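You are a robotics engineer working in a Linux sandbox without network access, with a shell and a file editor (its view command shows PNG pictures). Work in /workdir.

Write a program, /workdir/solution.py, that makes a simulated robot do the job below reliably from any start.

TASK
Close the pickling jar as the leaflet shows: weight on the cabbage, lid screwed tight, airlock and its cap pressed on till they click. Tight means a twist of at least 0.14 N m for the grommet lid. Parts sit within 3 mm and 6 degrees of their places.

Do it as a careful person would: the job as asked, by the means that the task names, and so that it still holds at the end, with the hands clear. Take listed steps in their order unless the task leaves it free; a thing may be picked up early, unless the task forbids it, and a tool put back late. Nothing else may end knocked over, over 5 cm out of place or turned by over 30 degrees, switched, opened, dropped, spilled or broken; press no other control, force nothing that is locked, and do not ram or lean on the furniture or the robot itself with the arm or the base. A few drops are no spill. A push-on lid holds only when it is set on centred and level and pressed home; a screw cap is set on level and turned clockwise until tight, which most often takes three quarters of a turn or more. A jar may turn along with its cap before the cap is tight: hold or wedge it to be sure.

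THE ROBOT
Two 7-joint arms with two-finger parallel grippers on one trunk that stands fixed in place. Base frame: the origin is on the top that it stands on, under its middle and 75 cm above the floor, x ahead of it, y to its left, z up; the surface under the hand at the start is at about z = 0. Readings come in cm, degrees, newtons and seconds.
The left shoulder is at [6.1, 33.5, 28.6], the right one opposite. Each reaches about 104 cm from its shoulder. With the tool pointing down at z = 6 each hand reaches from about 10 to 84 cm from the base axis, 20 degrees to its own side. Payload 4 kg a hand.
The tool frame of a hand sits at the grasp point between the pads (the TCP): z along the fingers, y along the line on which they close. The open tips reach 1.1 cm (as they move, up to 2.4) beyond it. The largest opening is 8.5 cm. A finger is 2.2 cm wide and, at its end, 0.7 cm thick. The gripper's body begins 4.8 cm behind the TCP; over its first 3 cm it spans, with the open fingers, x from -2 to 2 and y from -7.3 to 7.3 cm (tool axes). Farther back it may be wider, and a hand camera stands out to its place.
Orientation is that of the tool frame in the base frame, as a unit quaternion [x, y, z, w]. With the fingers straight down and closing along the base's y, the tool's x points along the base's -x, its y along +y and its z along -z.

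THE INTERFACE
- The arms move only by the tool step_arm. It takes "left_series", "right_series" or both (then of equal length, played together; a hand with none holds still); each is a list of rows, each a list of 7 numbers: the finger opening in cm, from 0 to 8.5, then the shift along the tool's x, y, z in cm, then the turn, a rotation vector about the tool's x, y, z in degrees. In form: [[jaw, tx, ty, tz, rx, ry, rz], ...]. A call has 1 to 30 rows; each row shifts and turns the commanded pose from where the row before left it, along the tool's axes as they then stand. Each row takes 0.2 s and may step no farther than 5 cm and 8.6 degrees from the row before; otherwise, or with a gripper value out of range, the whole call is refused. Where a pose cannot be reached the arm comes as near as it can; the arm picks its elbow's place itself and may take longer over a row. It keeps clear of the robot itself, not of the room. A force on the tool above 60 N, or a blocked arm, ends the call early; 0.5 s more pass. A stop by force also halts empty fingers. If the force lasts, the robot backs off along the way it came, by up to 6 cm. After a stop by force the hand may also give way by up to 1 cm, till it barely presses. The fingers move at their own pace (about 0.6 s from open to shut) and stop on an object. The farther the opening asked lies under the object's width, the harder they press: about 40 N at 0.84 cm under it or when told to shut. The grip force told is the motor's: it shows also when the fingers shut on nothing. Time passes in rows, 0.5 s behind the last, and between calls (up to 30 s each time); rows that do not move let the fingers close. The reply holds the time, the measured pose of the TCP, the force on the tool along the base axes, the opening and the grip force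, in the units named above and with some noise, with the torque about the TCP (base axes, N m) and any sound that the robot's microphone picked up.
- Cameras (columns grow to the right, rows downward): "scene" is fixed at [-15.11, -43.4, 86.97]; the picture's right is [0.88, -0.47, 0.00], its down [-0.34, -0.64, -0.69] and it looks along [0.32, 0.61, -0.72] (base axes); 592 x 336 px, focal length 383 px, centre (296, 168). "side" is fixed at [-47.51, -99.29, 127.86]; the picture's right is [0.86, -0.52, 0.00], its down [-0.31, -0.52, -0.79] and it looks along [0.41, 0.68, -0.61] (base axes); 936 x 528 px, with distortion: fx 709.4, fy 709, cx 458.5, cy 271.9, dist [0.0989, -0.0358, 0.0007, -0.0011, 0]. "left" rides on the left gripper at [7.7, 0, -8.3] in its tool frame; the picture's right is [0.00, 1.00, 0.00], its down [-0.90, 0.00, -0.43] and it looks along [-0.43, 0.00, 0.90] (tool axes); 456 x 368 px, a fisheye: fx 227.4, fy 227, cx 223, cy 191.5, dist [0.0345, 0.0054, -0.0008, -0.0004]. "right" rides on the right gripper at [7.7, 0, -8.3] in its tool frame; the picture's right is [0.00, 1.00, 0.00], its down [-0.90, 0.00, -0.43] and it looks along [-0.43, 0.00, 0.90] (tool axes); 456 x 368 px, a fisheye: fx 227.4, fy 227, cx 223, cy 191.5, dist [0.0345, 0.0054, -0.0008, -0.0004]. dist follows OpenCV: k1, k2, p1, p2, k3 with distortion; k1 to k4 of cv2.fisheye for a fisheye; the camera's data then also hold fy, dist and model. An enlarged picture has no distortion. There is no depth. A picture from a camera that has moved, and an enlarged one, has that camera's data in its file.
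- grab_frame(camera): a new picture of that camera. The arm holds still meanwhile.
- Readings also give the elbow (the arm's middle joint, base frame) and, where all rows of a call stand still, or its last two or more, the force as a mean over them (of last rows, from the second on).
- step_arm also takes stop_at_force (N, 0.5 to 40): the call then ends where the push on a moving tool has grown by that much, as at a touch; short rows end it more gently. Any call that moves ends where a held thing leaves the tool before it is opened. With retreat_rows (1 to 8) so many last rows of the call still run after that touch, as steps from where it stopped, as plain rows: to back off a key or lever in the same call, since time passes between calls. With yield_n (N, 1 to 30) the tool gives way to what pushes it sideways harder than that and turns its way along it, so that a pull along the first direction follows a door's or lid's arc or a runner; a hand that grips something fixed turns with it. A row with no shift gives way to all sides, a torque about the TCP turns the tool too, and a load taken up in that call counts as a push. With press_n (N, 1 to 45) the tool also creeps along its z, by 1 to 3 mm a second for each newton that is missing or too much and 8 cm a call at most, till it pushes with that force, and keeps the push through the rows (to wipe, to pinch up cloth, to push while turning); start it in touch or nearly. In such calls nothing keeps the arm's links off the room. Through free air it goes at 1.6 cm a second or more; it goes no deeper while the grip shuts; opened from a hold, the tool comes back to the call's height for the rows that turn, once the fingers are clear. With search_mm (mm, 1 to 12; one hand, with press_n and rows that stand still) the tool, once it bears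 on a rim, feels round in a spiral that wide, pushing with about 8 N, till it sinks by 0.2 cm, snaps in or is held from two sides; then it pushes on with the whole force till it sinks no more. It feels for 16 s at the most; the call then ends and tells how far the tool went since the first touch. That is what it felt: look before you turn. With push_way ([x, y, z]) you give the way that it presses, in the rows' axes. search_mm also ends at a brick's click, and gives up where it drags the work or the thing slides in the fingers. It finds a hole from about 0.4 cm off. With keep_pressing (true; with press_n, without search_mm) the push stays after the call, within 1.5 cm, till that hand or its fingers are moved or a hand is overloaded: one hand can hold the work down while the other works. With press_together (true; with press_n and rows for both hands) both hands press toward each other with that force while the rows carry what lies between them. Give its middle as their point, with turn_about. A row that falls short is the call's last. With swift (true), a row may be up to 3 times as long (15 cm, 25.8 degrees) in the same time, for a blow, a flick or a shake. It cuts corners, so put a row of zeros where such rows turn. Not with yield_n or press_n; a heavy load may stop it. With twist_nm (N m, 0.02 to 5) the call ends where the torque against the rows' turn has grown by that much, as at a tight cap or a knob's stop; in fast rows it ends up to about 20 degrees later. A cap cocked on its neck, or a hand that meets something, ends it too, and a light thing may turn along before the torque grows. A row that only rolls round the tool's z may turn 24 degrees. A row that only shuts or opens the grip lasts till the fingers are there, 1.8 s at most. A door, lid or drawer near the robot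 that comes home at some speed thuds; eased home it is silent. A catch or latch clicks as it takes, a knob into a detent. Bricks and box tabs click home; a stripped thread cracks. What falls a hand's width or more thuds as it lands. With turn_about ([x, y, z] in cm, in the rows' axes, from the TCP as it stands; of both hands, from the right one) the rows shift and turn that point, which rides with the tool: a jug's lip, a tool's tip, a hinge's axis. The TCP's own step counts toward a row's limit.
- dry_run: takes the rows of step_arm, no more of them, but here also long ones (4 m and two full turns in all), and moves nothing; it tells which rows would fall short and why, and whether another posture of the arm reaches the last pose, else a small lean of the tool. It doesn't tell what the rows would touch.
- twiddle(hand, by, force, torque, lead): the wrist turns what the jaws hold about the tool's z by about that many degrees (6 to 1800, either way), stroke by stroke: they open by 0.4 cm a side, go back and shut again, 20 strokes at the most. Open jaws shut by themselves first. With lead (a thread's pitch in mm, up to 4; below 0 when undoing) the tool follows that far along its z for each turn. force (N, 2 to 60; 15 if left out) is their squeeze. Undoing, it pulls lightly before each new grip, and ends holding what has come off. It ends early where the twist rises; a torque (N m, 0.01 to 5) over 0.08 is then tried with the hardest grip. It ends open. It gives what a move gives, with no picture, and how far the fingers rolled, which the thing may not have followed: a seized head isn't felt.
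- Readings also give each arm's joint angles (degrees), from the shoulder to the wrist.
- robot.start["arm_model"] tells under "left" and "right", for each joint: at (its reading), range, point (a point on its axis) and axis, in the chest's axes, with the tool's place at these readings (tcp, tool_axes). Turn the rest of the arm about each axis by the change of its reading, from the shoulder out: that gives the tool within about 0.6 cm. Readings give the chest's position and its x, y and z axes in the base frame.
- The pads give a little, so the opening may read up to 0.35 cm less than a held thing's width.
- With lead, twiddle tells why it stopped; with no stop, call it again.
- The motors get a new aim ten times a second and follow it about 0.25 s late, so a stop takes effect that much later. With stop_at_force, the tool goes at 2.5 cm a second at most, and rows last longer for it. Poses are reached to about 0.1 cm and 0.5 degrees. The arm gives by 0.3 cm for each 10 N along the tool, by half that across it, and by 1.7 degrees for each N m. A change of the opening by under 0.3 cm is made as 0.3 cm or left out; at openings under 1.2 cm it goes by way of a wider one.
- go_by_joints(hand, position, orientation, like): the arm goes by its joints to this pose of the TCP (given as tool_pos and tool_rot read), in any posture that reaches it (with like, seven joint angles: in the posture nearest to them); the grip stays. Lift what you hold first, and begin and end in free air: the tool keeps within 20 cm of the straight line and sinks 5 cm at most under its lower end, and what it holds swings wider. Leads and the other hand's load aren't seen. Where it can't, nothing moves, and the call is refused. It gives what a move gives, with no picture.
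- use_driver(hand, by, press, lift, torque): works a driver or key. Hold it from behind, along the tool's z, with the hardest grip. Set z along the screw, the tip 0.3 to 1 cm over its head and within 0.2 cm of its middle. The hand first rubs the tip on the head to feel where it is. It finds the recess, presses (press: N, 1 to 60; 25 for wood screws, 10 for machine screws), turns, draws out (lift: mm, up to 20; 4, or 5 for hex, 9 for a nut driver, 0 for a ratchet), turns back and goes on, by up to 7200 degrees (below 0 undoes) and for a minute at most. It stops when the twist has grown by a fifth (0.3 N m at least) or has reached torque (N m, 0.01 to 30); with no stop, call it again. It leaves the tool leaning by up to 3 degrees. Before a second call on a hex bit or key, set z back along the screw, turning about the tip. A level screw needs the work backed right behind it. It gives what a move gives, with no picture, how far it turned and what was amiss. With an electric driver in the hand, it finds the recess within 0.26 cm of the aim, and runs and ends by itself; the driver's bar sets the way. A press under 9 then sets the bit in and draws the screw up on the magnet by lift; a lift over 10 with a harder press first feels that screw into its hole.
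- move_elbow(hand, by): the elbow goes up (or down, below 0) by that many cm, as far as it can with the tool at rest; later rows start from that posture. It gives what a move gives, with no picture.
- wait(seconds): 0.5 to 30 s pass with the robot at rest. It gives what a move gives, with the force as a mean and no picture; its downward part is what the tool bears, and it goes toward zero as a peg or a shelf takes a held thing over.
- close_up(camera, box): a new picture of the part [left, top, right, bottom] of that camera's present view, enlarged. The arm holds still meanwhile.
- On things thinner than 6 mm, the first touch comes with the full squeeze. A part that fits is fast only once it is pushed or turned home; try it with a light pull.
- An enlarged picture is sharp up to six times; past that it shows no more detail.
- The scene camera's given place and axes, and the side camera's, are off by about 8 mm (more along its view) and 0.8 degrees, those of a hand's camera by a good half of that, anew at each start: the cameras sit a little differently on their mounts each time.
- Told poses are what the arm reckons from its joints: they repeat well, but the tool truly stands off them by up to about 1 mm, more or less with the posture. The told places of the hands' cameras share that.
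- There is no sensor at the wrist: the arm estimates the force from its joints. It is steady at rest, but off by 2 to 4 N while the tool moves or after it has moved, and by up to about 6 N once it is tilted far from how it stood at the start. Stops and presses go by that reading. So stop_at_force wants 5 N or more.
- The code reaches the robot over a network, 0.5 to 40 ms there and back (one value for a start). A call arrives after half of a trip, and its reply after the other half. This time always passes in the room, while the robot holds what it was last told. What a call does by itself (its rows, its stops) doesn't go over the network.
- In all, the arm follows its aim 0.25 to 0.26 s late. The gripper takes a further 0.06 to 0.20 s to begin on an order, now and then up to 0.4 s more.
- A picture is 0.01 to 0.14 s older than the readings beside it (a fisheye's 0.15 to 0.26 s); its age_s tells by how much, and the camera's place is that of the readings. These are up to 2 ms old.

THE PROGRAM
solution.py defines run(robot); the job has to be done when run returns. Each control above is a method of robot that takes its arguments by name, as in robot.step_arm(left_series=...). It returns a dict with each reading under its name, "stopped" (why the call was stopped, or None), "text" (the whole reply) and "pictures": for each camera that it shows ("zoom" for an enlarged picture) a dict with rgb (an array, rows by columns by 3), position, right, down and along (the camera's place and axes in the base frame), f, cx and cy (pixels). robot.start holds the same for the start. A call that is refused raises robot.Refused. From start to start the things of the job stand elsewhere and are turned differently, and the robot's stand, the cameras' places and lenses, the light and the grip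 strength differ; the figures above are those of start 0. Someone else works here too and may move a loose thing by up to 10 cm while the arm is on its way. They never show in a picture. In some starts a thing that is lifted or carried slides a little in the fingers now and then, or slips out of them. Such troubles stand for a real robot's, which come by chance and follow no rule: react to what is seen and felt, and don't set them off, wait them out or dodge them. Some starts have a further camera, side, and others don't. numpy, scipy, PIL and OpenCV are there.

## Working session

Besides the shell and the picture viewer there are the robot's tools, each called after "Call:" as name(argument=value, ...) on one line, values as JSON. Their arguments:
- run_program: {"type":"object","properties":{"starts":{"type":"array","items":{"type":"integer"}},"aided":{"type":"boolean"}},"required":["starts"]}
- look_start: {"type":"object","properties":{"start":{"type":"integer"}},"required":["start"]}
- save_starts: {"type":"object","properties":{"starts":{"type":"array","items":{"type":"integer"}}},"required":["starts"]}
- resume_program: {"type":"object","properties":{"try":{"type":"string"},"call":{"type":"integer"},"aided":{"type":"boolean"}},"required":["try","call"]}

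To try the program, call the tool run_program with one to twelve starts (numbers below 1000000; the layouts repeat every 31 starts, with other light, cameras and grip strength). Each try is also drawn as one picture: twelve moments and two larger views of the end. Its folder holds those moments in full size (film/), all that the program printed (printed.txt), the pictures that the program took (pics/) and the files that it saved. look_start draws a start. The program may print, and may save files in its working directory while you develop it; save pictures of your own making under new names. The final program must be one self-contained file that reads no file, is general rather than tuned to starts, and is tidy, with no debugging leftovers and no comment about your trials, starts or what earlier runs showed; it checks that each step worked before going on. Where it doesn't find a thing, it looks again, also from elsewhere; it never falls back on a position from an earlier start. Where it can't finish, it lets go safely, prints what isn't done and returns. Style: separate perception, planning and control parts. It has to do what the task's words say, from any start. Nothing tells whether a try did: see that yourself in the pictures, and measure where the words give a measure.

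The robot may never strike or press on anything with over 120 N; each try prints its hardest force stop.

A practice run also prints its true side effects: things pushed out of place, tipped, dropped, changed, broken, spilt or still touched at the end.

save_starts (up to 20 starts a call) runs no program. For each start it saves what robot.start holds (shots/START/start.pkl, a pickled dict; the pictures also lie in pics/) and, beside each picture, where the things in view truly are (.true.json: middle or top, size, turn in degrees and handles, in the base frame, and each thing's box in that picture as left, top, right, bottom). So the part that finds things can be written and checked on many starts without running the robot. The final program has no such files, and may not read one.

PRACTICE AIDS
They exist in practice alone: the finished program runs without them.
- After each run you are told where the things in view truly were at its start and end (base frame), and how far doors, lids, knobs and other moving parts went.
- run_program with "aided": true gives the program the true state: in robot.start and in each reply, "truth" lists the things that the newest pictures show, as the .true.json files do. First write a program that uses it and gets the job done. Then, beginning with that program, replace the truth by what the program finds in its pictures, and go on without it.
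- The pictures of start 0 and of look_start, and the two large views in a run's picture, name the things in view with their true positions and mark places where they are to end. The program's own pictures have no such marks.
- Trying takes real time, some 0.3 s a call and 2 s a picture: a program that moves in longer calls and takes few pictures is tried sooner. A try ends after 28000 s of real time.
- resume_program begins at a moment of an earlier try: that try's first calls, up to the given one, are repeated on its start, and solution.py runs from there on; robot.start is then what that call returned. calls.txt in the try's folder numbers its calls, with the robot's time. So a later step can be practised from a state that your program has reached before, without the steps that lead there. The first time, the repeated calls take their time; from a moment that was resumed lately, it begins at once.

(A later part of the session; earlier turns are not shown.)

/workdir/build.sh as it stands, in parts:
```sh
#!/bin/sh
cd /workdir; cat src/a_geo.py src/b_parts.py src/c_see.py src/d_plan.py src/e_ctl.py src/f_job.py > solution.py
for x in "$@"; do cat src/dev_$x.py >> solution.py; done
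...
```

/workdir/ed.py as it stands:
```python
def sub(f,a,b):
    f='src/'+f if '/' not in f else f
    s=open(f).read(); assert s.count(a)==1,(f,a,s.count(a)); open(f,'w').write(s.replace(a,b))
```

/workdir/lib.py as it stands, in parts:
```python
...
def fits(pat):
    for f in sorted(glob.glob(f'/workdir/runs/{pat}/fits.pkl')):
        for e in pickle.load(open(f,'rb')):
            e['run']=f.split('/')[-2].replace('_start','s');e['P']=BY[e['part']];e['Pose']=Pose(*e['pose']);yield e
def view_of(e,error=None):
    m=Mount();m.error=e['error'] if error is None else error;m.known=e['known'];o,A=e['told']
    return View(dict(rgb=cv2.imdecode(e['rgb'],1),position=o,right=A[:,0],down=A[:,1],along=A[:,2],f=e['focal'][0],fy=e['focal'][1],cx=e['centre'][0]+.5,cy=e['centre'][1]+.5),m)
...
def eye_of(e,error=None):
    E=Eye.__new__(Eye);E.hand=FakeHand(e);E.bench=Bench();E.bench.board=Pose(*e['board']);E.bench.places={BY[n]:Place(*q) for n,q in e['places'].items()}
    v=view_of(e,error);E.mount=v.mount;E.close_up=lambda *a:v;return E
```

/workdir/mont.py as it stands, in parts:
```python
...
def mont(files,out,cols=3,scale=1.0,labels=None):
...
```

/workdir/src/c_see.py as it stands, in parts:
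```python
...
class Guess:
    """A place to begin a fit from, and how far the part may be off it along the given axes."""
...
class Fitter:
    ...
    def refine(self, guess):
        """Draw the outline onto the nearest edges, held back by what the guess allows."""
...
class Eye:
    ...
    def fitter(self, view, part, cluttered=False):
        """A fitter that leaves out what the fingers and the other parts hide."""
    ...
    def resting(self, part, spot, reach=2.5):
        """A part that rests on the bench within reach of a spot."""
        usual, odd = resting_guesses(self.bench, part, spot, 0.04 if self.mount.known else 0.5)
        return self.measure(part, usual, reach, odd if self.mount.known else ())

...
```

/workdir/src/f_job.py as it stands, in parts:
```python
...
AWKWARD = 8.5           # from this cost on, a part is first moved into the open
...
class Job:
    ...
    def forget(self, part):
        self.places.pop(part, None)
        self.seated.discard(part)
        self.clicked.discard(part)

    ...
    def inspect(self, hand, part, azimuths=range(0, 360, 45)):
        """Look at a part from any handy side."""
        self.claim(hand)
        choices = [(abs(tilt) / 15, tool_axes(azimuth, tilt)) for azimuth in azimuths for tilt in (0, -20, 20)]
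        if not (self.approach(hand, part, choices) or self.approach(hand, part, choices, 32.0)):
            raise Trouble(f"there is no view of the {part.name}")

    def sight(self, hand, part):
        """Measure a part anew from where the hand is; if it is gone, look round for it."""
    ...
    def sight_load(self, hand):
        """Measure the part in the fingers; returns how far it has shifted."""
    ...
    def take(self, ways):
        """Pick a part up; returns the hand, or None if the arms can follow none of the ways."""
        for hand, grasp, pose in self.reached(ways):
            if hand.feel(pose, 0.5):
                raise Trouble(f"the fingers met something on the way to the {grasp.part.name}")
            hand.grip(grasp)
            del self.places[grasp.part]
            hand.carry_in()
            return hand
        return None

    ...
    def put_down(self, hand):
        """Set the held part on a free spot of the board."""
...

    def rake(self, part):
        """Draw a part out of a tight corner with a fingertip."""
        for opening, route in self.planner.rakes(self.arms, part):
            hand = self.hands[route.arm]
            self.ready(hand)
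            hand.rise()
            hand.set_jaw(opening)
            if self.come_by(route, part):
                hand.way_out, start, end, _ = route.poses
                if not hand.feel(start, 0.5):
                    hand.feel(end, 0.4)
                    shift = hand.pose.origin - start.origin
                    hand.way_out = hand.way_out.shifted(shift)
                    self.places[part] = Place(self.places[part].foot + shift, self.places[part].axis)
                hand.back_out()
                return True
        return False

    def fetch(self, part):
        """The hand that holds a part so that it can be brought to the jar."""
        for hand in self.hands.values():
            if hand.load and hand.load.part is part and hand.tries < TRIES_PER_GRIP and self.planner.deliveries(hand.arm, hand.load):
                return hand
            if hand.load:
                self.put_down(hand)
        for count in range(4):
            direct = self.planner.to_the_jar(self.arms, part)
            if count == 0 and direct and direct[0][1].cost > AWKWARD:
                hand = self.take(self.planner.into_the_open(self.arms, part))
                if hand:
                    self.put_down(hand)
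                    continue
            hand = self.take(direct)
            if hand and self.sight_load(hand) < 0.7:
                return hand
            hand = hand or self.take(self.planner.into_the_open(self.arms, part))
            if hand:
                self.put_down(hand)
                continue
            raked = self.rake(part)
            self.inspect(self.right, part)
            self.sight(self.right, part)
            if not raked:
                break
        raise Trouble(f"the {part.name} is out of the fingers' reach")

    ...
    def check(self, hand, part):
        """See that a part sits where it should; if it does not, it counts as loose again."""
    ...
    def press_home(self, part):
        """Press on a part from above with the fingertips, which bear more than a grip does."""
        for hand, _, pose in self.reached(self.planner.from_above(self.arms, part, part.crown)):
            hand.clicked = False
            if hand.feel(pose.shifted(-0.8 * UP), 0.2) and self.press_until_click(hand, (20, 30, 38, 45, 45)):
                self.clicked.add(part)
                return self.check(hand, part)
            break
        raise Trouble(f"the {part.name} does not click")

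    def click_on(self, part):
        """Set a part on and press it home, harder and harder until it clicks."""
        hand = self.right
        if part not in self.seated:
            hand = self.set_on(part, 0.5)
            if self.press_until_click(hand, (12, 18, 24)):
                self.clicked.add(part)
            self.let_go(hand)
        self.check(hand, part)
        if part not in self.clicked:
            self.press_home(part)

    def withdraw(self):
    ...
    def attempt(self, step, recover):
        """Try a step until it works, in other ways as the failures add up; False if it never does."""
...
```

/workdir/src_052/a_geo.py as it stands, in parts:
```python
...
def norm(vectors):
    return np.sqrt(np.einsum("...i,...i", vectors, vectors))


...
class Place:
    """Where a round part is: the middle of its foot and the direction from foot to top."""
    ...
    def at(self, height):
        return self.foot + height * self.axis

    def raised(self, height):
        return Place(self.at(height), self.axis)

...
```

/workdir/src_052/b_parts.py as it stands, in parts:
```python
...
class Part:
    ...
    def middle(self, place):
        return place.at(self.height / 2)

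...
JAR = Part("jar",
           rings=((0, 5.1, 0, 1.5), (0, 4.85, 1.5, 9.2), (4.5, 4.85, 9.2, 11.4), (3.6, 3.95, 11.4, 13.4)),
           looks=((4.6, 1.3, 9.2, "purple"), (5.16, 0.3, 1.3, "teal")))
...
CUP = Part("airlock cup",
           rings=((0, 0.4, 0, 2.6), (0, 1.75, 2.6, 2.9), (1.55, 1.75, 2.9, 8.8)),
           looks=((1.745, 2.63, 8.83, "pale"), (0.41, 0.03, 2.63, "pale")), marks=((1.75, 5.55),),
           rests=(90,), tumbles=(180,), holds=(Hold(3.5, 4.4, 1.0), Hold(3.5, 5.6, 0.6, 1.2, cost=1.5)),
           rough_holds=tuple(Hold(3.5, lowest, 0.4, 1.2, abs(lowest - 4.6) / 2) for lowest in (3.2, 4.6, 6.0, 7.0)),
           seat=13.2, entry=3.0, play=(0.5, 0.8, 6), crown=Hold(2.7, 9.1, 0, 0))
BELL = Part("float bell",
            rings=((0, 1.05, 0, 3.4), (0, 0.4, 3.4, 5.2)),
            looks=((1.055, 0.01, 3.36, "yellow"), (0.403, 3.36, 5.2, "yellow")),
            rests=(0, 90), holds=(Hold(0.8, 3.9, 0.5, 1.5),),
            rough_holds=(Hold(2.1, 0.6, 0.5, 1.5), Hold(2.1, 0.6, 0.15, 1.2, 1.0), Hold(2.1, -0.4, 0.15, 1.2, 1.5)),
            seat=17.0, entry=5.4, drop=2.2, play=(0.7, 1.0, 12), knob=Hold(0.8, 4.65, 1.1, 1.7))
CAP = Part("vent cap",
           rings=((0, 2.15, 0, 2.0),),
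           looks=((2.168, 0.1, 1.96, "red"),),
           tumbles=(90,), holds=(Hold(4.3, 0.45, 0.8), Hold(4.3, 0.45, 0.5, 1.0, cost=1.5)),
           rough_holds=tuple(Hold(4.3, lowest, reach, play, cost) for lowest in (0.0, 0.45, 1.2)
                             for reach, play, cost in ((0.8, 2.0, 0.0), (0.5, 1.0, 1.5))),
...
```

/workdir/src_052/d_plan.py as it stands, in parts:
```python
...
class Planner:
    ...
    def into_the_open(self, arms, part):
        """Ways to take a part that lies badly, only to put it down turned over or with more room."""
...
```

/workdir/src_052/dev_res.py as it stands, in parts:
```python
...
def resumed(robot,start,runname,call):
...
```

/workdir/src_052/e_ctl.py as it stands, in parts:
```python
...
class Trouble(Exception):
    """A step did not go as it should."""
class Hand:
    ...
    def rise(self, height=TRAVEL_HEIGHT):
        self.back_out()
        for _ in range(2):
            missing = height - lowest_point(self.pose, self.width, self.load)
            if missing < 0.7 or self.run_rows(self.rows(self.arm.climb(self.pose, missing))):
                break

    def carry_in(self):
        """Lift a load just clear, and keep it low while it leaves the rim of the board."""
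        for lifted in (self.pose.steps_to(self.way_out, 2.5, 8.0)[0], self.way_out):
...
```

View /workdir/runs/060_start129/film.png

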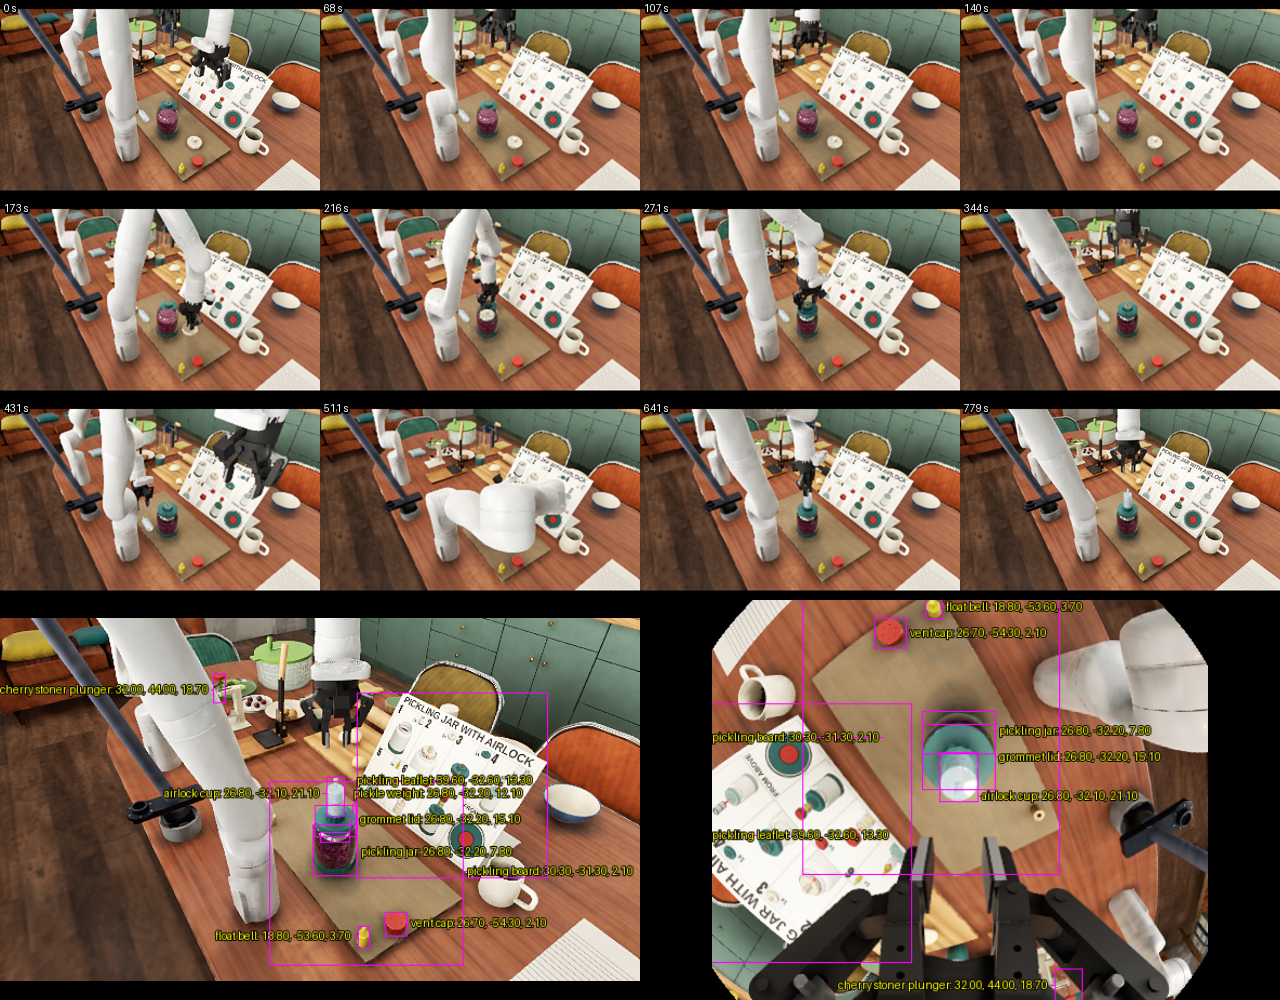

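```bash
cd /workdir && ls runs/060_start129/ | grep -E "fit(2[0-9][0-9])" | tr '\n' ' '; python3 - <<'E'
from lib import *
import cv2
ims=[cv2.imread(f) for n in (217,223,236,238,251,259,268,285) for f in glob.glob(f'/workdir/runs/060_start129/fit{n}*')]
mont(ims,'/workdir/v/a.png',4) if False else None
h=[cv2.resize(i,(400,323)) for i in ims]
cv2.imwrite('/workdir/v/a.png',np.vstack([np.hstack(h[:4]),np.hstack(h[4:8])]))
E
sed -n 300,450p src/c_see.py
```

```text
fit203_see_lid.jpg fit209_see_lid.jpg fit217_see_cup.jpg fit223_see_cup.jpg fit236_see_cup.jpg fit238_see_cup.jpg fit240_see_cup.jpg fit241_see_cup.jpg fit242_see_cup.jpg fit251_see_cup.jpg fit259_held_cup.jpg fit264_see_lid.jpg fit268_held_cup.jpg fit284_see_lid.jpg fit285_see_cup.jpg fit292_see_lid.jpg     if part is not JAR and -1 < outside[side] < part.extent:    # it may hang over the board's edge
        outward = bench.board.axes[:, side] * np.sign(local[side])
        if 90 in part.rests:
            usual += [guess(unit(turn(azimuth * UP) @ outward - 0.25 * UP) * sign, 0.0, (8, 8, 30), 0.5)
                      for sign in (1, -1) for azimuth in range(-60, 61, 20)]
        else:
            tilt = np.arcsin(BOARD_TOP / (part.radius + 0.6))
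            usual.append(guess(np.cos(tilt) * UP + np.sin(tilt) * outward, 0.0, (4, 4, 1), 0.3))
    return usual, level(part.tumbles)


def bench_map(view, tint, height, step):
    """A tint as seen from above on a level plane, with the grid points and which of them are in view."""
    xs, ys = np.arange(-8, 62, step), np.arange(-90, 70, step)
    grid = np.stack(np.broadcast_arrays(xs[:, None], ys, height), axis=-1)
    pixels = view.project(grid)
    return view.read(tint, pixels, 0.8), grid, view.shows(grid) & (pixels[..., 1] < 225)


def find_board(view):
    """The best match of the board's rectangle in a picture from above: score and pose."""
    step = 0.25
    tan, grid, shown = bench_map(view, "tan", BOARD_TOP, step)
    slopes = [np.clip(cv2.Sobel(cv2.GaussianBlur(tan, (0, 0), 1.2), -1, *order) / 0.25, -1, 1) * shown
              for order in ((0, 1), (1, 0))]
    share = np.linspace(-0.95, 0.95, 30)
    rim = [(np.roll([sign, along], side) * BOARD_HALF, side, sign)
           for side in (0, 1) for sign in (-1, 1) for along in share]
    margin = 120
    padded = np.pad(slopes, ((0, 0), (margin, margin), (margin, margin)))
    best = (-1.0, None)
    for yaw in np.arange(-12, 12.1, 0.5):
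        axes, total = turn(yaw * UP), np.zeros(tan.shape, np.float32)
        for point, side, sign in rim:
            row, column = margin + np.round(axes[:2, :2] @ point / step).astype(int)
            total -= sign * padded[side, row:row + tan.shape[0], column:column + tan.shape[1]]
        cell = np.unravel_index(total.argmax(), total.shape)
        if total[cell] / len(rim) > best[0]:
            best = (total[cell] / len(rim), Pose(grid[cell] * [1, 1, 0], axes))
    return best


def find_blobs(view, bench, part, count):
    """Spots on the bench where a patch of a part's tint and size stands out."""
    radius, bottom, top, tint = part.looks[0]
    step = 0.4
    height = BOARD_TOP + (top - 2 if part is JAR else min(radius, top / 2 + 0.3))
    values, grid, shown = bench_map(view, tint, height, step)

    def disc(size):
        return cv2.getStructuringElement(cv2.MORPH_ELLIPSE, (2 * int(size / step) + 1,) * 2)

    values = cv2.morphologyEx(cv2.GaussianBlur(values, (0, 0), 0.7), cv2.MORPH_CLOSE, disc(0.4 * radius))
    patches = cv2.morphologyEx(values, cv2.MORPH_OPEN, disc(0.62 * min(radius, 0.6 * part.height)))
    patches = cv2.GaussianBlur(patches - cv2.morphologyEx(patches, cv2.MORPH_OPEN, disc(radius + 1.6)), (0, 0), 0.5 * radius / step)
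    points = grid.reshape(-1, 3)
    patches[~shown | (bench.fixture_distance(points * [1, 1, 0] + 2 * UP) < 0).reshape(shown.shape)] = 0
    peaks = np.flatnonzero((patches == cv2.dilate(patches, disc(2.5))) & (patches > 0.03))
    return points[peaks[np.argsort(-patches.ravel()[peaks])][:count]]


class Eye:
    """The camera on one hand: measures parts on the bench, on the jar and in the fingers."""

    def __init__(self, robot, hand, bench):
        self.robot, self.hand, self.bench = robot, hand, bench
        self.mount = Mount()
        self.whole = View(robot.start["pictures"][hand.side], self.mount)

    def overview(self):
        self.hand.rest()
        return View(self.robot.grab_frame(camera=self.hand.side)["pictures"][self.hand.side], self.mount)

    def close_up(self, centre, radius):
        """An enlarged picture of what lies within a radius of a point; None if that is out of view."""
        self.hand.rest()
        whole, pose = self.whole, self.hand.pose
        whole.told = Pose(pose.outer(CAMERA.origin), pose.axes @ CAMERA.axes)
        if not whole.shows(centre):
            return None
        pixels = whole.project(Place(centre, unit(centre - whole.camera.origin)).circle(1.1 * radius, 0, 12))
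        middle, half = (pixels.max(axis=0) + pixels.min(axis=0)) / 2, max(np.ptp(pixels, axis=0).max() / 2, 32)
        box = np.clip([middle - half, middle + half], 0, whole.size).astype(int)
        return View(self.robot.close_up(camera=self.hand.side, box=box.ravel().tolist())["pictures"]["zoom"], self.mount)

    def fitter(self, view, part, cluttered=False):
        """A fitter that leaves out what the fingers and the other parts hide."""
        hand, eye = self.hand, view.camera.origin
        pose, load = hand.pose, hand.load
        others = [(other, place) for other, place in self.bench.places.items()
                  if other is not part and other is not (load and load.part)]

        def covered(points):
            hidden = is_hidden(pose.inner(eye), pose.inner(points), hand.width, None if load and load.part is part else load)
            for other, place in others:
                if (part, other) not in ((WEIGHT, JAR), (BELL, CUP)) or place.polar(points)[0].min() > other.radius:
                    hidden |= entry_depth(place, other.looks, eye, unit(points - eye), -0.1) < norm(points - eye) - 0.4
            return hidden

        return Fitter(view, part, covered, cluttered)

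    def measure(self, part, guesses, reach, odd_guesses=()):
        """The best fit within reach of the guesses; the odd ones count only where they fit clearly better."""
        view = self.close_up(part.middle(guesses[0].place), part.extent + reach + 0.5)
        if view is None:
            return Fit(guesses[0].place, 0.0, 0.0, None)
        fitter = self.fitter(view, part)
        fit = fitter.best(guesses, reach)
        if odd_guesses and not fit.sure:
            odd = fitter.best(odd_guesses, reach)
            fit = odd if odd.quality > max(0.8, fit.quality + 0.1) else fit
        return replace(fit, place=fitter.right_way_up(fit.place)) if part is CAP else fit

    def resting(self, part, spot, reach=2.5):
        """A part that rests on the bench within reach of a spot."""
        usual, odd = resting_guesses(self.bench, part, spot, 0.04 if self.mount.known else 0.5)
        return self.measure(part, usual, reach, odd if self.mount.known else ())

    def near(self, part, place, slack, swing=0.7, reach=1.5):
        """A part that stands near a place; slack and swing are the doubts in its height and its tilt."""
        return self.measure(part, [Guess(place, np.eye(3), (3, 3, slack), (swing, swing, 1))], reach)

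    def on_jar(self, part, expected):
        """A part that should be at a place on the jar, but may have stuck higher up or askew."""
        fit = self.near(part, expected, 0.05, 4 if part is BELL else 0.7)
        if fit.quality > 0.8 and part.sits(fit.place, self.bench.places[JAR]):
            return fit
        axes = [UP, *(unit(UP + 0.35 * heading(azimuth)) for azimuth in range(0, 360, 60))]
        guesses = [Guess(Place(expected.at(height + part.height / 2) - axis * part.height / 2, axis),
                         np.eye(3), (3, 3, 0.7), (10, 10, 1))
                   for height in np.linspace(0, part.entry, 3) for axis in axes]
        return max(fit, self.measure(part, guesses, 3.0), key=lambda entry: entry.score)

    def search(self, view, part):
        """The best fit of a part among the likely spots of an overview, or None."""
        fits = []
        for spot in find_blobs(view, self.bench, part, 5):
            if all(other is part or other.distance(place, spot[None]) > 0 for other, place in self.bench.places.items()):
                fit = self.resting(part, spot)
                if fit.shows(part) and self.in_plain_sight(part, fit):
                    fits.append(fit)
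                    if fit.quality > (0.6 if part is JAR else 0.9):
                        break
        return max(fits, key=lambda fit: fit.quality, default=None)

    def in_plain_sight(self, part, fit):
        """Whether a match is neither a drawing on the leaflet nor a mere glimpse."""
        hidden = self.fitter(fit.view, part).covered(part.skin(fit.place))
        return hidden.mean() < 0.6 and self.bench.fixture_distance(part.middle(fit.place)[None])[0] > -0.3

    def held(self):
```

View /workdir/v/a.png

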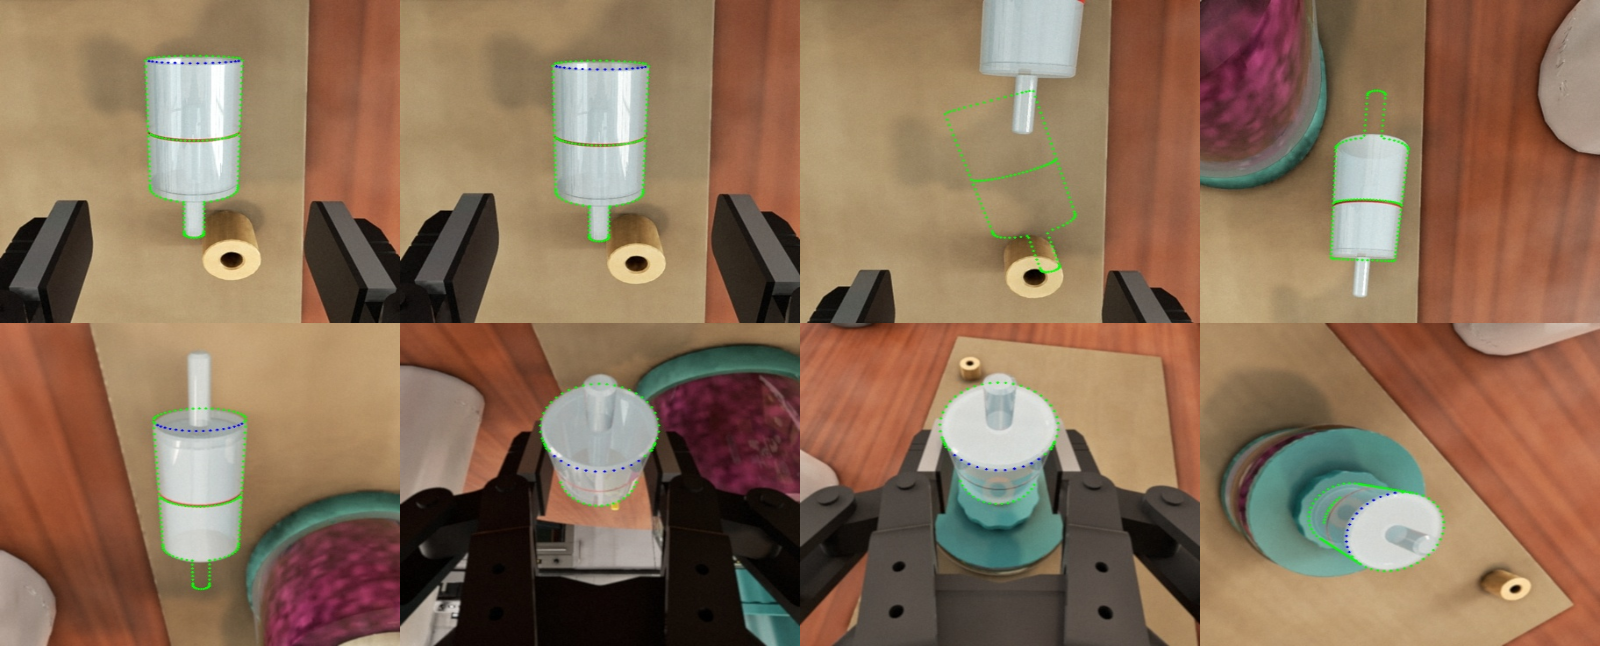

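```bash
cd /workdir && cat src/b_parts.py && sed -n 110,172p src/c_see.py
```

```text
# ======================================================================================
# Models of the parts and of the hand
# ======================================================================================

@dataclass(frozen=True)
class Hold:
    """A stretch of a part that the pads can take."""
    width: float
    lowest: float       # the pads stay above this height of the part
    reach: float        # how far the tips go past the part's axis
    play: float = 2.0   # by how much the fingers open wider on their way in
    cost: float = 0.0
    beside: float = 0.0     # how far from the axis, where they pinch a wall


@dataclass(frozen=True)
class Part:
    name: str
    rings: tuple        # its body: inner radius, outer radius, bottom, top
    looks: tuple = ()   # what a camera sees of it: radius, bottom, top, tint
    marks: tuple = ()   # dark lines drawn round it: radius, height
    rests: tuple = (0,)     # tilts at which it is laid out on the bench
    tumbles: tuple = ()     # and those at which it may also come to rest after a fall
    holds: tuple = ()
    rough_holds: tuple = ()     # good enough to move it into the open
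    seat: float = 0.0   # height of its foot above the jar's foot once it is home
    entry: float = 0.0  # from this far above its seat it may touch something
    drop: float = 0.0   # how far above its seat it may be let go
    play: tuple = ()    # how far beside and above its seat, and how tilted, it can be once it is set on
    crown: Hold = None  # where the fingertips can press on it from above
    knob: Hold = None   # where they can take it again once it lies in its place

    @property
    def radius(self):
        return max(ring[1] for ring in self.rings)

    @property
    def height(self):
        return max(ring[3] for ring in self.rings)

    @property
    def extent(self):
        return np.hypot(self.radius, self.height / 2)

    def middle(self, place):
        return place.at(self.height / 2)

    def resting(self, spot, axis):
        """Its place with a given axis, its middle over a spot and its lowest point as high as that spot."""
        place = Place(spot - axis * self.height / 2, axis)
        return Place(place.foot + (spot[2] - self.skin(place)[:, 2].min()) * UP, axis)

    def distance(self, place, points):
        polar = place.polar(points)
        return np.min([box_distance(polar, (inner or -outer, bottom), (outer, top))
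                       for inner, outer, bottom, top in self.rings], axis=0)

    def sits(self, place, jar):
        """Whether it stands on the jar, centred, level and low enough."""
        beside, height = jar.polar(place.foot)
        return beside < self.play[0] and -1 < height - self.seat < self.play[1] and place.tilt < self.play[2]

    def skin(self, place):
        """Points spread over the outside of the part."""
        return np.vstack([place.circle(outer, height, 16) for _, outer, bottom, top in self.rings
                          for height in np.linspace(bottom, top, 2 + int((top - bottom) / 2))])


JAR = Part("jar",
           rings=((0, 5.1, 0, 1.5), (0, 4.85, 1.5, 9.2), (4.5, 4.85, 9.2, 11.4), (3.6, 3.95, 11.4, 13.4)),
           looks=((4.6, 1.3, 9.2, "purple"), (5.16, 0.3, 1.3, "teal")))
WEIGHT = Part("weight",
              rings=((0, 3.3, 0, 1.4), (0, 0.9, 1.4, 3.6)),
              looks=((3.32, 0.25, 1.2, "pale"), (0.9, 1.2, 3.45, "pale")),
              tumbles=(90, 137.5, 180), holds=(Hold(1.8, 1.85, 0.8),),
              rough_holds=(Hold(1.8, 1.85, 0.8), Hold(6.6, 0.2, 0.8, 1.5, 1.0), Hold(6.6, 1.4, 0.8, 1.5, 1.0)),
              seat=9.2, entry=4.6, drop=0.9, play=(1.5, 0.8, 6), knob=Hold(1.8, 2.5, 0.8, 1.0))
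LID = Part("lid",
           rings=((4.1, 4.5, 0, 1.2), (0, 4.5, 1.2, 1.6), (0, 2.25, 1.6, 3.4), (0.42, 0.9, 3.4, 3.6)),
           looks=((4.533, 0.15, 1.6, "teal"), (2.165, 1.6, 3.4, "teal"), (0.92, 3.4, 3.6, "orange")),
           tumbles=(171.6, 180), holds=(Hold(4.5, 2.0, 0.7),),
           seat=12.2, entry=1.6, play=(0.8, 1.0, 6))
CUP = Part("airlock cup",
           rings=((0, 0.4, 0, 2.6), (0, 1.75, 2.6, 2.9), (1.55, 1.75, 2.9, 8.8)),
           looks=((1.745, 2.63, 8.83, "pale"), (0.41, 0.03, 2.63, "pale")), marks=((1.75, 5.55),),
           rests=(90,), tumbles=(180,), holds=(Hold(3.5, 4.4, 1.0), Hold(3.5, 5.6, 0.6, 1.2, cost=1.5)),
           rough_holds=tuple(Hold(3.5, lowest, 0.4, 1.2, abs(lowest - 4.6) / 2) for lowest in (3.2, 4.6, 6.0, 7.0)),
           seat=13.2, entry=3.0, play=(0.5, 0.8, 6), crown=Hold(2.7, 9.1, 0, 0))
BELL = Part("float bell",
            rings=((0, 1.05, 0, 3.4), (0, 0.4, 3.4, 5.2)),
            looks=((1.055, 0.01, 3.36, "yellow"), (0.403, 3.36, 5.2, "yellow")),
            rests=(0, 90), holds=(Hold(0.8, 3.9, 0.5, 1.5),),
            rough_holds=(Hold(2.1, 0.6, 0.5, 1.5), Hold(2.1, 0.6, 0.15, 1.2, 1.0), Hold(2.1, -0.4, 0.15, 1.2, 1.5)),
            seat=17.0, entry=5.4, drop=2.2, play=(0.7, 1.0, 12), knob=Hold(0.8, 4.65, 1.1, 1.7))
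CAP = Part("vent cap",
           rings=((0, 2.15, 0, 2.0),),
           looks=((2.168, 0.1, 1.96, "red"),),
           tumbles=(90,), holds=(Hold(4.3, 0.45, 0.8), Hold(4.3, 0.45, 0.5, 1.0, cost=1.5)),
           rough_holds=tuple(Hold(4.3, lowest, reach, play, cost) for lowest in (0.0, 0.45, 1.2)
                             for reach, play, cost in ((0.8, 2.0, 0.0), (0.5, 1.0, 1.5))),
           seat=21.2, entry=1.3, play=(0.5, 0.6, 6), crown=Hold(0, 2.3, 0, 0))
SOCKET = Part("socket", rings=((0, 1.4, 0, 3.0),))
PARTS = (JAR, LID, WEIGHT, CUP, BELL, CAP)

CAP_BORE = 1.78
LID_SKIRT = tuple(Hold(0.5, lowest, 1.2, 1.7, beside=beside)
                  for lowest in (0.85, 0.35, -0.2, -0.65, -0.85) for beside in (4.28, -4.28))
THREAD_PITCH = 0.4
THREAD_RISE = 0.6       # a lid that is only set on stands this much above its seat
BOARD_HALF = np.array([13.5, 26.0])
BOARD_TOP = 1.1
SOCKET_AT = (-10.0, 18.5, BOARD_TOP)
OPEN = 8.5
CAMERA = Pose(np.array([7.7, 0, -8.3]), np.array([[0, -0.903, -0.430], [1, 0, 0], [0, -0.430, 0.903]]))


def tool_axes(azimuth, tilt, axis=UP):
    """Fingers down along an axis and tilted about their closing line; below 0 the camera is the lower side."""
    return basis(axis) @ turn(azimuth * UP) @ np.diag([-1.0, 1.0, -1.0]) @ turn(tilt * LEFT)


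def tip_reach(width):
    """How far the fingertips stand out beyond the TCP at this opening."""
    return np.sqrt(5.715 ** 2 - (width / 2 - 0.55) ** 2) - 3.256


def hand_boxes(width):
    """The gripper as boxes in the tool frame: low corner, high corner, margin to keep."""
    tip, gap = tip_reach(width), width / 2
    finger = [((-1.1, gap, tip - 0.6), (1.1, gap + 0.8, tip), 0.2),
              ((-1.1, gap, tip - 3.8), (1.1, gap + 1.4, tip - 0.6), 0.2),
              ((-2.0, gap, tip - 6.0), (2.0, min(gap + 3.6, 7.4), tip - 3.8), 0.4),
              ((-2.0, 0.0, -9.5), (2.0, 6.3 + 0.13 * width, -4.8), 0.5)]
    mirrored = [((low[0], -high[1], low[2]), (high[0], -low[1], high[2]), margin) for low, high, margin in finger]
    cameras = [((3.5, -1.5, -11.6), (9.8, 1.5, -8.2), 0.7), ((3.3, -4.6, -16.8), (8.0, 4.6, -14.0), 0.7),
               ((-5.6, -1.5, -12.0), (-2.0, 1.5, -8.0), 0.5)]
    return finger + mirrored + cameras


@lru_cache(maxsize=None)
def hand_balls(width):
    """The hand as balls in the tool frame: rows of x, y, z and radius."""
    balls = [(0, 0, -depth, 4.6) for depth in (11.5, 14, 17, 20, 23, 27)]
    for low, high, margin in hand_boxes(width):
        ticks = [np.linspace(a, b, 2 + int((b - a) / (0.5 + 3 * margin))) for a, b in zip(low, high)]
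        balls += [(*point, margin) for point in itertools.product(*ticks)]
    return np.array(balls)


@dataclass(frozen=True, eq=False)
class Load:
    """A part in the hand, with its place in the tool frame."""
    part: Part
    place: Place
    width: float

    def pose_for(self, goal, azimuth):
        """The tool pose that puts the part at a place, turned about its axis by azimuth."""
        axes = tool_axes(azimuth, 0, goal.axis) @ align(self.place.axis, -UP)
        return Pose(goal.foot - axes @ self.place.foot, axes)

    def pose_near(self, goal, pose):
        """The tool pose that puts the part at a place with the least turn from a given pose."""
        axes = align(pose.axes @ self.place.axis, goal.axis) @ pose.axes
        return Pose(goal.foot - axes @ self.place.foot, axes)

    def balls(self):
        skin = self.part.skin(self.place)
        return np.column_stack([skin, np.full(len(skin), 0.5)])


def is_hidden(eye, points, width, load=None):
    """Which points (tool frame) the fingers or their load hide from the eye."""
    way = points - eye
    way = np.where(np.abs(way) < 1e-9, 1e-9, way)
    hidden = np.zeros(len(points), bool)
    for low, high, _ in hand_boxes(width)[:8]:
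        near, far = (np.subtract(low, 0.15) - eye) / way, (np.add(high, 0.15) - eye) / way
        entry, leave = np.minimum(near, far).max(axis=1), np.maximum(near, far).min(axis=1)
        hidden |= (entry < leave) & (entry > 0) & (entry < 1)
    if load is not None:
        rays = eye + unit(way)[:, None] * np.arange(6, 20, 0.6)[:, None]
        hidden |= load.part.distance(load.place, rays).min(axis=1) < 0.5
    return hidden

        depth = np.minimum(depth, np.where((root > 0) & (enter < leave), enter, np.inf))
    return depth


@dataclass(frozen=True, eq=False)
class Edges:
    """Points on the edges of a part as a camera sees them. Normals point out of the tint."""
    points: np.ndarray
    normals: np.ndarray
    tints: np.ndarray


def visible_edges(part, place, eye, covered):
    """The outlines of a part's tints, its inner edges (tint "shade") and its marks (tint "line")."""
    points, normals, tints = [], [], []
    for radius, bottom, top, tint in part.looks:
        count = int(16 + 16 * radius)
        rims = np.vstack([place.circle(radius, bottom, count), place.circle(radius, top, count)])
        tangents = np.cross(place.axis, rims - place.foot)
        spots, ways = [rims], [tangents]
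        distance, level = place.polar(eye)
        if distance > radius:
            toward = (eye - place.at(level)) / distance
            heights = np.arange(bottom + 0.15, top, 0.25)[:, None]
            for side in (-1, 1):
                spoke = toward * radius / distance + side * np.cross(place.axis, toward) * np.sqrt(1 - (radius / distance) ** 2)
                spots.append(place.at(heights) + radius * spoke)
                ways.append(np.tile(place.axis, (len(heights), 1)))
        spots, ways = np.vstack(spots), unit(np.vstack(ways))
        rays = unit(spots - eye)
        across = np.cross(rays, ways)
        shown = (norm(across) > 0.3) & (entry_depth(place, part.looks, eye, rays, 0.01) > norm(spots - eye) - 0.1)
        across = unit(across)
        alike = [look for look in part.looks if look[3] == tint]
        plus, minus = (np.isfinite(entry_depth(place, alike, eye, unit(spots + sign * 0.12 * across - eye)))
                       for sign in (1, -1))
        inner = plus & minus & (place.polar(spots)[1] > bottom + 0.01) & (part is not JAR)
        shown &= (plus != minus) | inner
        points.append(spots[shown])
        normals.append(np.where(plus[:, None], -across, across)[shown])
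        tints.append(np.where(inner, "shade", tint)[shown])
    for radius, height in part.marks:
        spots = place.circle(radius, height, 72)
        spokes, rays = unit(spots - place.at(height)), unit(spots - eye)
        shown = np.sum(spokes * rays, axis=1) < -0.25
        points.append(spots[shown])
        normals.append(unit(np.cross(rays, np.cross(place.axis, spokes)))[shown])
        tints.append(np.full(shown.sum(), "line"))
    points, normals, tints = np.vstack(points), np.vstack(normals), np.concatenate(tints)
    free = ~covered(points)
    return Edges(points[free], normals[free], tints[free])


@dataclass(frozen=True, eq=False)
class Guess:
    """A place to begin a fit from, and how far the part may be off it along the given axes."""
    place: Place
    axes: np.ndarray
    shift: tuple
    swing: tuple


@dataclass(frozen=True, eq=False)
```

```bash
cd /workdir && cat > t24.py <<'E'
from lib import *
rows=[]
for e in list(fits('05[2]*'))+list(fits('060*')):
    if e['P'] is not CUP or e['fit'][2]<0.6 or not e['truth']: continue
    E=eye_of(e);v=view_of(e);F=E.fitter(v,CUP,e['tag']=='held')
    p=Place(*e['fit'][:2]);kind='held' if e['tag']=='held' else 'jar' if p.foot[2]>10 else 'bench'
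    g=lambda q:Guess(q,np.eye(3),(1,1,0.3),(3,3,3))
    a=F.refine(g(p));b=F.refine(g(Place(p.at(11.46),-p.axis)))
    wrong=norm(CUP.middle(p)-e['truth']['centre'])>1.8
    rows.append((kind,wrong,a.quality,a.score,b.quality,b.score,e['run'],e['n']))
for kind in('bench','held','jar'):
    for w in (False,True):
        r=[x for x in rows if x[:2]==(kind,w)]
        if not r: continue
        a=np.array([x[2:6] for x in r]);dq=a[:,2]-a[:,0];ds=a[:,3]-a[:,1]
        print(kind,w,len(r),'dq',np.percentile(dq,[0,50,90,100]),'ds',np.percentile(ds,[0,50,90,100]))
        if w: [print('   ',x[6:],np.array(x[2:6])) for x in r]
        else: [print('   ',r[i][6:],np.array(r[i][2:6])) for i in np.argsort(-ds)[:3]]
E
python3 t24.py
```

```text
bench False 103 dq [-0.54 -0.26 -0.18 -0.12] ds [-0.49 -0.35 -0.27 -0.19]
    ('052s104', 208) [0.84 0.63 0.65 0.45]
    ('052s104', 190) [0.99 0.83 0.75 0.6 ]
    ('052s104', 248) [1.   0.76 0.76 0.53]
bench True 2 dq [0.21 0.26 0.31 0.32] ds [0.26 0.32 0.37 0.38]
    ('060s129', 238) [0.68 0.51 1.   0.88]
    ('060s129', 251) [0.79 0.59 1.   0.85]
held False 53 dq [-0.21 -0.08 -0.    0.06] ds [-0.33 -0.22 -0.15 -0.01]
    ('060s126', 224) [0.96 0.69 0.94 0.69]
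    ('060s111', 215) [1.   0.83 0.98 0.77]
    ('052s106', 253) [0.96 0.92 0.96 0.85]
held True 2 dq [0.02 0.04 0.05 0.05] ds [-0.03 -0.01  0.01  0.02]
    ('060s129', 259) [0.98 0.9  1.   0.87]
    ('060s129', 268) [0.93 0.86 0.98 0.88]
jar False 37 dq [-0.01  0.    0.    0.01] ds [-0.2  -0.15 -0.12 -0.01]
    ('052s104', 308) [0.91 0.72 0.91 0.71]
    ('052s104', 307) [0.69 0.52 0.7  0.48]
    ('052s110', 302) [1.   0.92 0.99 0.8 ]
jar True 10 dq [-0.04  0.04  0.15  0.18] ds [-0.07  0.02  0.14  0.15]
    ('052s106', 272) [0.83 0.64 0.81 0.58]
    ('060s129', 285) [0.88 0.78 0.96 0.82]
    ('060s129', 304) [0.94 0.84 0.96 0.85]
    ('060s129', 321) [0.92 0.83 0.97 0.87]
    ('060s129', 339) [0.84 0.72 0.99 0.87]
    ('060s129', 356) [1.   0.97 1.   0.92]
    ('060s129', 374) [1.   0.97 1.   0.94]
    ('060s129', 392) [0.86 0.76 1.   0.88]
    ('060s129', 409) [0.73 0.57 0.69 0.5 ]
    ('060s129', 426) [0.82 0.73 0.99 0.87]
```

```bash
cd /workdir && cat > t25.py <<'E'
from lib import *
import collections
R=collections.defaultdict(list)
for e in list(fits('052*'))+list(fits('060*')):
    if not e['truth'] or not e['known'] or e['tag']!='see': continue
    p=Place(*e['fit'][:2]);q=e['fit'][2];P=e['P']
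    if q<(0.4 if P is JAR else .7): continue
    d=P.middle(p)-e['truth']['centre']
    if P is JAR: d[2]=0
    dt=abs(p.tilt-(e['truth'].get('tilt') or 0))
    R[P.name].append((q,norm(d),dt,e['run'],e['n'],p.foot[2]))
for k,r in R.items():
    a=np.array([x[:3] for x in r]);print(k,len(r),'q pct',np.percentile(a[:,0],[0,1,5,25]))
    for x in r:
        if x[1]>0.6 or x[2]>12 or (x[0]<0.85 and k!='jar'): print('    ',x[3:5],np.array(x[:3]),'z %.1f'%x[5])
E
python3 t25.py; cat src/dev_res.py src/dev_x5.py; grep -n "def into_the_open" -B22 -A22 src/d_plan.py
```

```text
jar 170 q pct [0.7  0.72 0.77 0.85]
lid 368 q pct [0.85 0.95 0.99 1.  ]
     ('052s106', 342) [0.85 0.11 0.28] z 13.3
weight 82 q pct [0.98 0.98 0.99 1.  ]
     ('052s98', 52) [1.   0.69 0.06] z 1.1
airlock cup 126 q pct [0.7  0.79 0.86 0.98]
     ('052s104', 208) [0.85 0.95 7.29] z 0.3
     ('052s104', 308) [ 0.93  1.23 21.07] z 15.4
     ('060s128', 55) [0.84 0.07 1.48] z 3.0
     ('060s129', 238) [0.7  2.49 2.88] z 3.1
     ('060s129', 251) [0.78 2.52 5.47] z 3.3
     ('060s129', 285) [  0.87   2.38 179.68] z 14.3
     ('060s129', 304) [  0.97   2.38 179.59] z 14.3
     ('060s129', 321) [  0.92   2.39 179.59] z 14.3
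     ('060s129', 339) [  0.91   2.39 179.8 ] z 14.3
     ('060s129', 356) [  1.     2.4  179.74] z 14.3
     ('060s129', 374) [  1.     2.4  179.86] z 14.3
     ('060s129', 392) [  0.86   2.41 179.83] z 14.3
     ('060s129', 409) [  0.84   2.41 179.87] z 14.3
     ('060s129', 426) [  0.82   2.42 179.71] z 14.3
float bell 101 q pct [0.94 0.94 0.97 1.  ]
     ('052s98', 54) [1.   0.87 0.16] z 1.1
vent cap 83 q pct [0.98 0.98 0.99 1.  ]
     ('052s98', 55) [1.   0.86 0.03] z 1.1

# ---- resume harness: rebuild a Job from a logged fit entry
def resumed(robot,start,runname,call):
    import pickle
    now=robot.start;ERR=pickle.load(open('/workdir/v/err.pkl','rb'))
    class R:
        Refused=robot.Refused
        def __getattr__(s,n): return getattr(robot,n)
    R.start={**pickle.load(open(f'/workdir/shots/{start}/start.pkl','rb')),**{k:v for k,v in now.items() if k!='pictures'}}
    J=Job(_R(R()));_S['job']=J;BY={p.name:p for p in PARTS}
    es=[e for e in pickle.load(open(f'/workdir/runs/{runname}/fits.pkl','rb')) if e['n']<=call];e=es[-1]
    J.bench.board=Pose(*e['board']);J.places.update({BY[n]:Place(*q) for n,q in e['places'].items()});J.seated.update(BY[n] for n in e['seated'])
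    for h in (J.right,J.left):
        h.jaw=round(h.width,1) if h.width<8.4 else OPEN;h.arm.joints=h.reading('joint angles');mine=[x for x in es if x['side']==h.side and x['known']]
        if mine: h.eye.mount.error=ERR.get((runname.replace('_start','s'),h.side),mine[-1]['error']);h.eye.mount.known=True
        h.parked=h.side!=e['side']
    if e['load']:
        h=J.right if e['side']=='right' else J.left;l=e['load'];h.load=Load(BY[l[0]],Place(l[1],l[2]),l[3]);h.jaw=max(l[3]-1,0)
    return J

def _run(robot):
    J=resumed(robot.r,110,'052_start110',225)
    h=J.left
    def show(tag):
        a=robot.r.grab_frame(camera='left')
        _log(tag,h.pose.origin,h.arm.joints.round().astype(int).tolist(),[(t['centre'],t['now']) for t in a.get('truth',[]) if 'lever' in t['name']])
    A,B=np.array([68,40,0,50,-24,64,-136.]),np.array([72,18,0,77,0,85,28.])
    h.swing(B);show('B')
    for s in (.75,.5,.25,0,.25,.5,.75,1):
        h.swing(A+s*(B-A));show(s)
    h.swing(A);show('A');h.swing(B);show('B');print(h.reply['text'])
377-                return None
378-            route = self.route(arm, [start, pose], grasp.opening, grasp.load())
379-            if route and key not in known:
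380-                known[key] = onward(arm, grasp.load())
381-            return replace(route, cost=route.cost + known[key][0].cost) if route and known[key] else None
382-
383-        options = []
384-        tilts = (0, 5, 10, 15, 20, 27, 35, 45, 55, 65, 73, 81, 90, 99, 107, 115, 125, 135, 150, 165, 180)
385-        for tilt, azimuth in itertools.product({*tilts, *(-tilt for tilt in tilts)}, range(0, 360, 10)):
386-            axes = tool_axes(azimuth, tilt, place.axis)
387-            lean, roll = angle(axes[:, 2], -UP), abs(angle(axes[:, 1], UP) - 90)
388-            if lean < 60 and roll < 35:
389-                for hold, skew, (arm, extra) in itertools.product(holds, skews, arms):
390-                    cost = extra + hold.cost + roll / 12 + (lean / 35) ** 2 + abs(tilt) / 30 + abs(skew) / 10
391-                    options += [(cost + 0.3 * slanting, (arm, Grasp(part, hold, tilt, skew), azimuth, slanting))
392-                                for slanting in range(1 + (lean > 8))]
393-        return [(option[1], route) for option, route in self.cheapest(options, check, count)]
394-
395-    def to_the_jar(self, arms, part):
396-        """Ways to take a part so that it can be put in its place."""
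397-        return self.pickups(arms, part, part.holds, (0,), self.deliveries)
398-
399:    def into_the_open(self, arms, part):
400-        """Ways to take a part that lies badly, only to put it down turned over or with more room."""
401-        tilt, holds = self.bench.places[part].tilt, part.rough_holds or part.holds
402-        skews = (0, 15, -15, 28, -28, 40, -40) if 90 in part.rests and abs(tilt - 90) < 30 else (0,)
403-        tumbled = tilt > max(part.rests) + 35
404-        if tumbled and part is LID:
405-            return self.pickups(arms, part, LID_SKIRT, skews, self.meetings)
406-        return (tumbled and self.pickups(arms, part, holds, skews, partial(self.set_downs, below=tilt - 30))
407-                or self.pickups(arms, part, holds, skews, self.set_downs))
408-
409-    def rakes(self, arms, part):
410-        """Ways to draw a part that cannot be taken toward more room with a fingertip: (opening, route) pairs."""
411-        place = self.bench.places[part]
412-        middle, skin, floor = part.middle(place), part.skin(place), self.bench.floor(part.middle(place))
413-        rest = Planner(self.bench.without(part))
414-
415-        def check(option):
416-            arm, width, touching, way, length = option
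417-            hand = body_balls(width)[:, :3]
418-            starts = (touching.shifted(-back * way) for back in np.arange(0.5, 7, 0.4))
419-            start = next((pose for pose in starts if part.distance(place, pose.outer(hand)).min() > 0.4), None)
420-            for above in [] if start is None else [start.shifted(3 * UP), start.shifted(2 * UP - 5 * start.axes[:, 2])]:
421-                poses = [above, start, *(pose.shifted((length + 0.4) * way) for pose in (start, above))]
```

```bash
cd /workdir && python3 - <<'E'
import ed
ed.sub('c_see.py','''            fit = odd if odd.quality > max(0.8, fit.quality + 0.1) else fit
        return replace(''','''            fit = odd if odd.quality > max(0.8, fit.quality + 0.1) else fit
        if part is CUP and 45 < fit.place.tilt < 135:   # only the stem tells its ends apart
            other = fitter.refine(replace(guesses[0], place=Place(fit.place.at(CUP_STEM + CUP.height), -fit.place.axis),
                                          shift=(1, 1, 0.1), swing=(3, 3, 3)))
            fit = max(fit, other, key=lambda entry: entry.score)
        return replace(''')
ed.sub('b_parts.py','CAP_BORE = 1.78\n','CAP_BORE = 1.78\nCUP_STEM = 2.65\n')
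ed.sub('f_job.py','''            del self.places[grasp.part]
''','''            self.forget(grasp.part)
''')
ed.sub('f_job.py','''                self.clicked.add(part)
                return self.check(hand, part)
            break
        raise Trouble(f"the {part.name} does not click")
''','''                self.clicked.add(part)
            return self.check(hand, part)
        raise Trouble(f"no hand can press on the {part.name}")
''')
ed.sub('f_job.py','''        if part not in self.clicked:
            self.press_home(part)
''','''        for _ in range(2):
            if part not in self.clicked:
                self.press_home(part)
        if part not in self.clicked:
            self.move_into_the_open(part)
            raise Trouble(f"the {part.name} does not click")
''')
ed.sub('f_job.py','''    def rake(self, part):''','''    def move_into_the_open(self, part):
        """Take a part in any way and lay it where it is easy to see and to grip; False if no hand gets at it."""
        hand = self.take(self.planner.into_the_open(self.arms, part))
        if hand:
            self.put_down(hand)
        return hand is not None

    def rake(self, part):''')
ed.sub('f_job.py','''            if count == 0 and direct and direct[0][1].cost > AWKWARD:
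                hand = self.take(self.planner.into_the_open(self.arms, part))
                if hand:
                    self.put_down(hand)
                    continue
            hand = self.take(direct)
            if hand and self.sight_load(hand) < 0.7:
                return hand
            hand = hand or self.take(self.planner.into_the_open(self.arms, part))
            if hand:
                self.put_down(hand)
                continue
            raked = self.rake(part)
            self.inspect(self.right, part)
            self.sight(self.right, part)
            if not raked:
                break
''','''            if count == 0 and direct and direct[0][1].cost > AWKWARD and self.move_into_the_open(part):
                continue
            hand = self.take(direct)
            if hand and self.sight_load(hand) < 0.7:
                return hand
            if hand:
                self.put_down(hand)
            elif not self.move_into_the_open(part):
                raked = self.rake(part)
                self.inspect(self.right, part)
                self.sight(self.right, part)
                if not raked:
                    break
''')
E
cat > t26.py <<'E'
from lib import *
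for e in fits('060_start129'):
    if e['n'] in (217,223,238,251):
        E=eye_of(e);p=Place(*e['fit'][:2]);f=E.resting(CUP,CUP.middle(p),1.5)
        print(e['n'],f.quality,CUP.middle(f.place)-e['truth']['centre'],f.place.tilt)
E
python3 t26.py
cat > src/dev_x6.py <<'E'

def _run(robot):
    J=resumed(robot.r,129,'060_start129',285)
    J.seated.add(CUP);J.places[CUP]=J.places[JAR].raised(CUP.seat);J.witness=J.right
    for st in (partial(J.click_on,CUP),partial(J.lay_in,BELL),partial(J.click_on,CAP)):
        print(J.attempt(st,J.recover))
    J.attempt(J.leave,J.withdraw)
E
ls shots | tr '\n' ' '; ./build.sh log res x6
```

```text
217 1.0 [-0.05  0.05  0.04] 90.83290357193248
223 1.0 [-0.05  0.04  0.04] 90.75382879396759
238 0.9931506849315068 [-0.02 -0.   -0.03] 90.89094689032828
251 0.9932432432432432 [-0.06 -0.04 -0.15] 89.39079488602846
0 1 10 11 110 12 13 14 15 16 17 18 19 2 3 4 45 47 5 6 65 67 7 73 74 76 77 78 79 8 80 81 9 93 94 
```

Call:
save_starts(starts=[129])

```text
shots/129: start.pkl, pics/000_scene.true.json, pics/000_right.true.json, pics/000_left.true.json, pics/000_side.true.json
```

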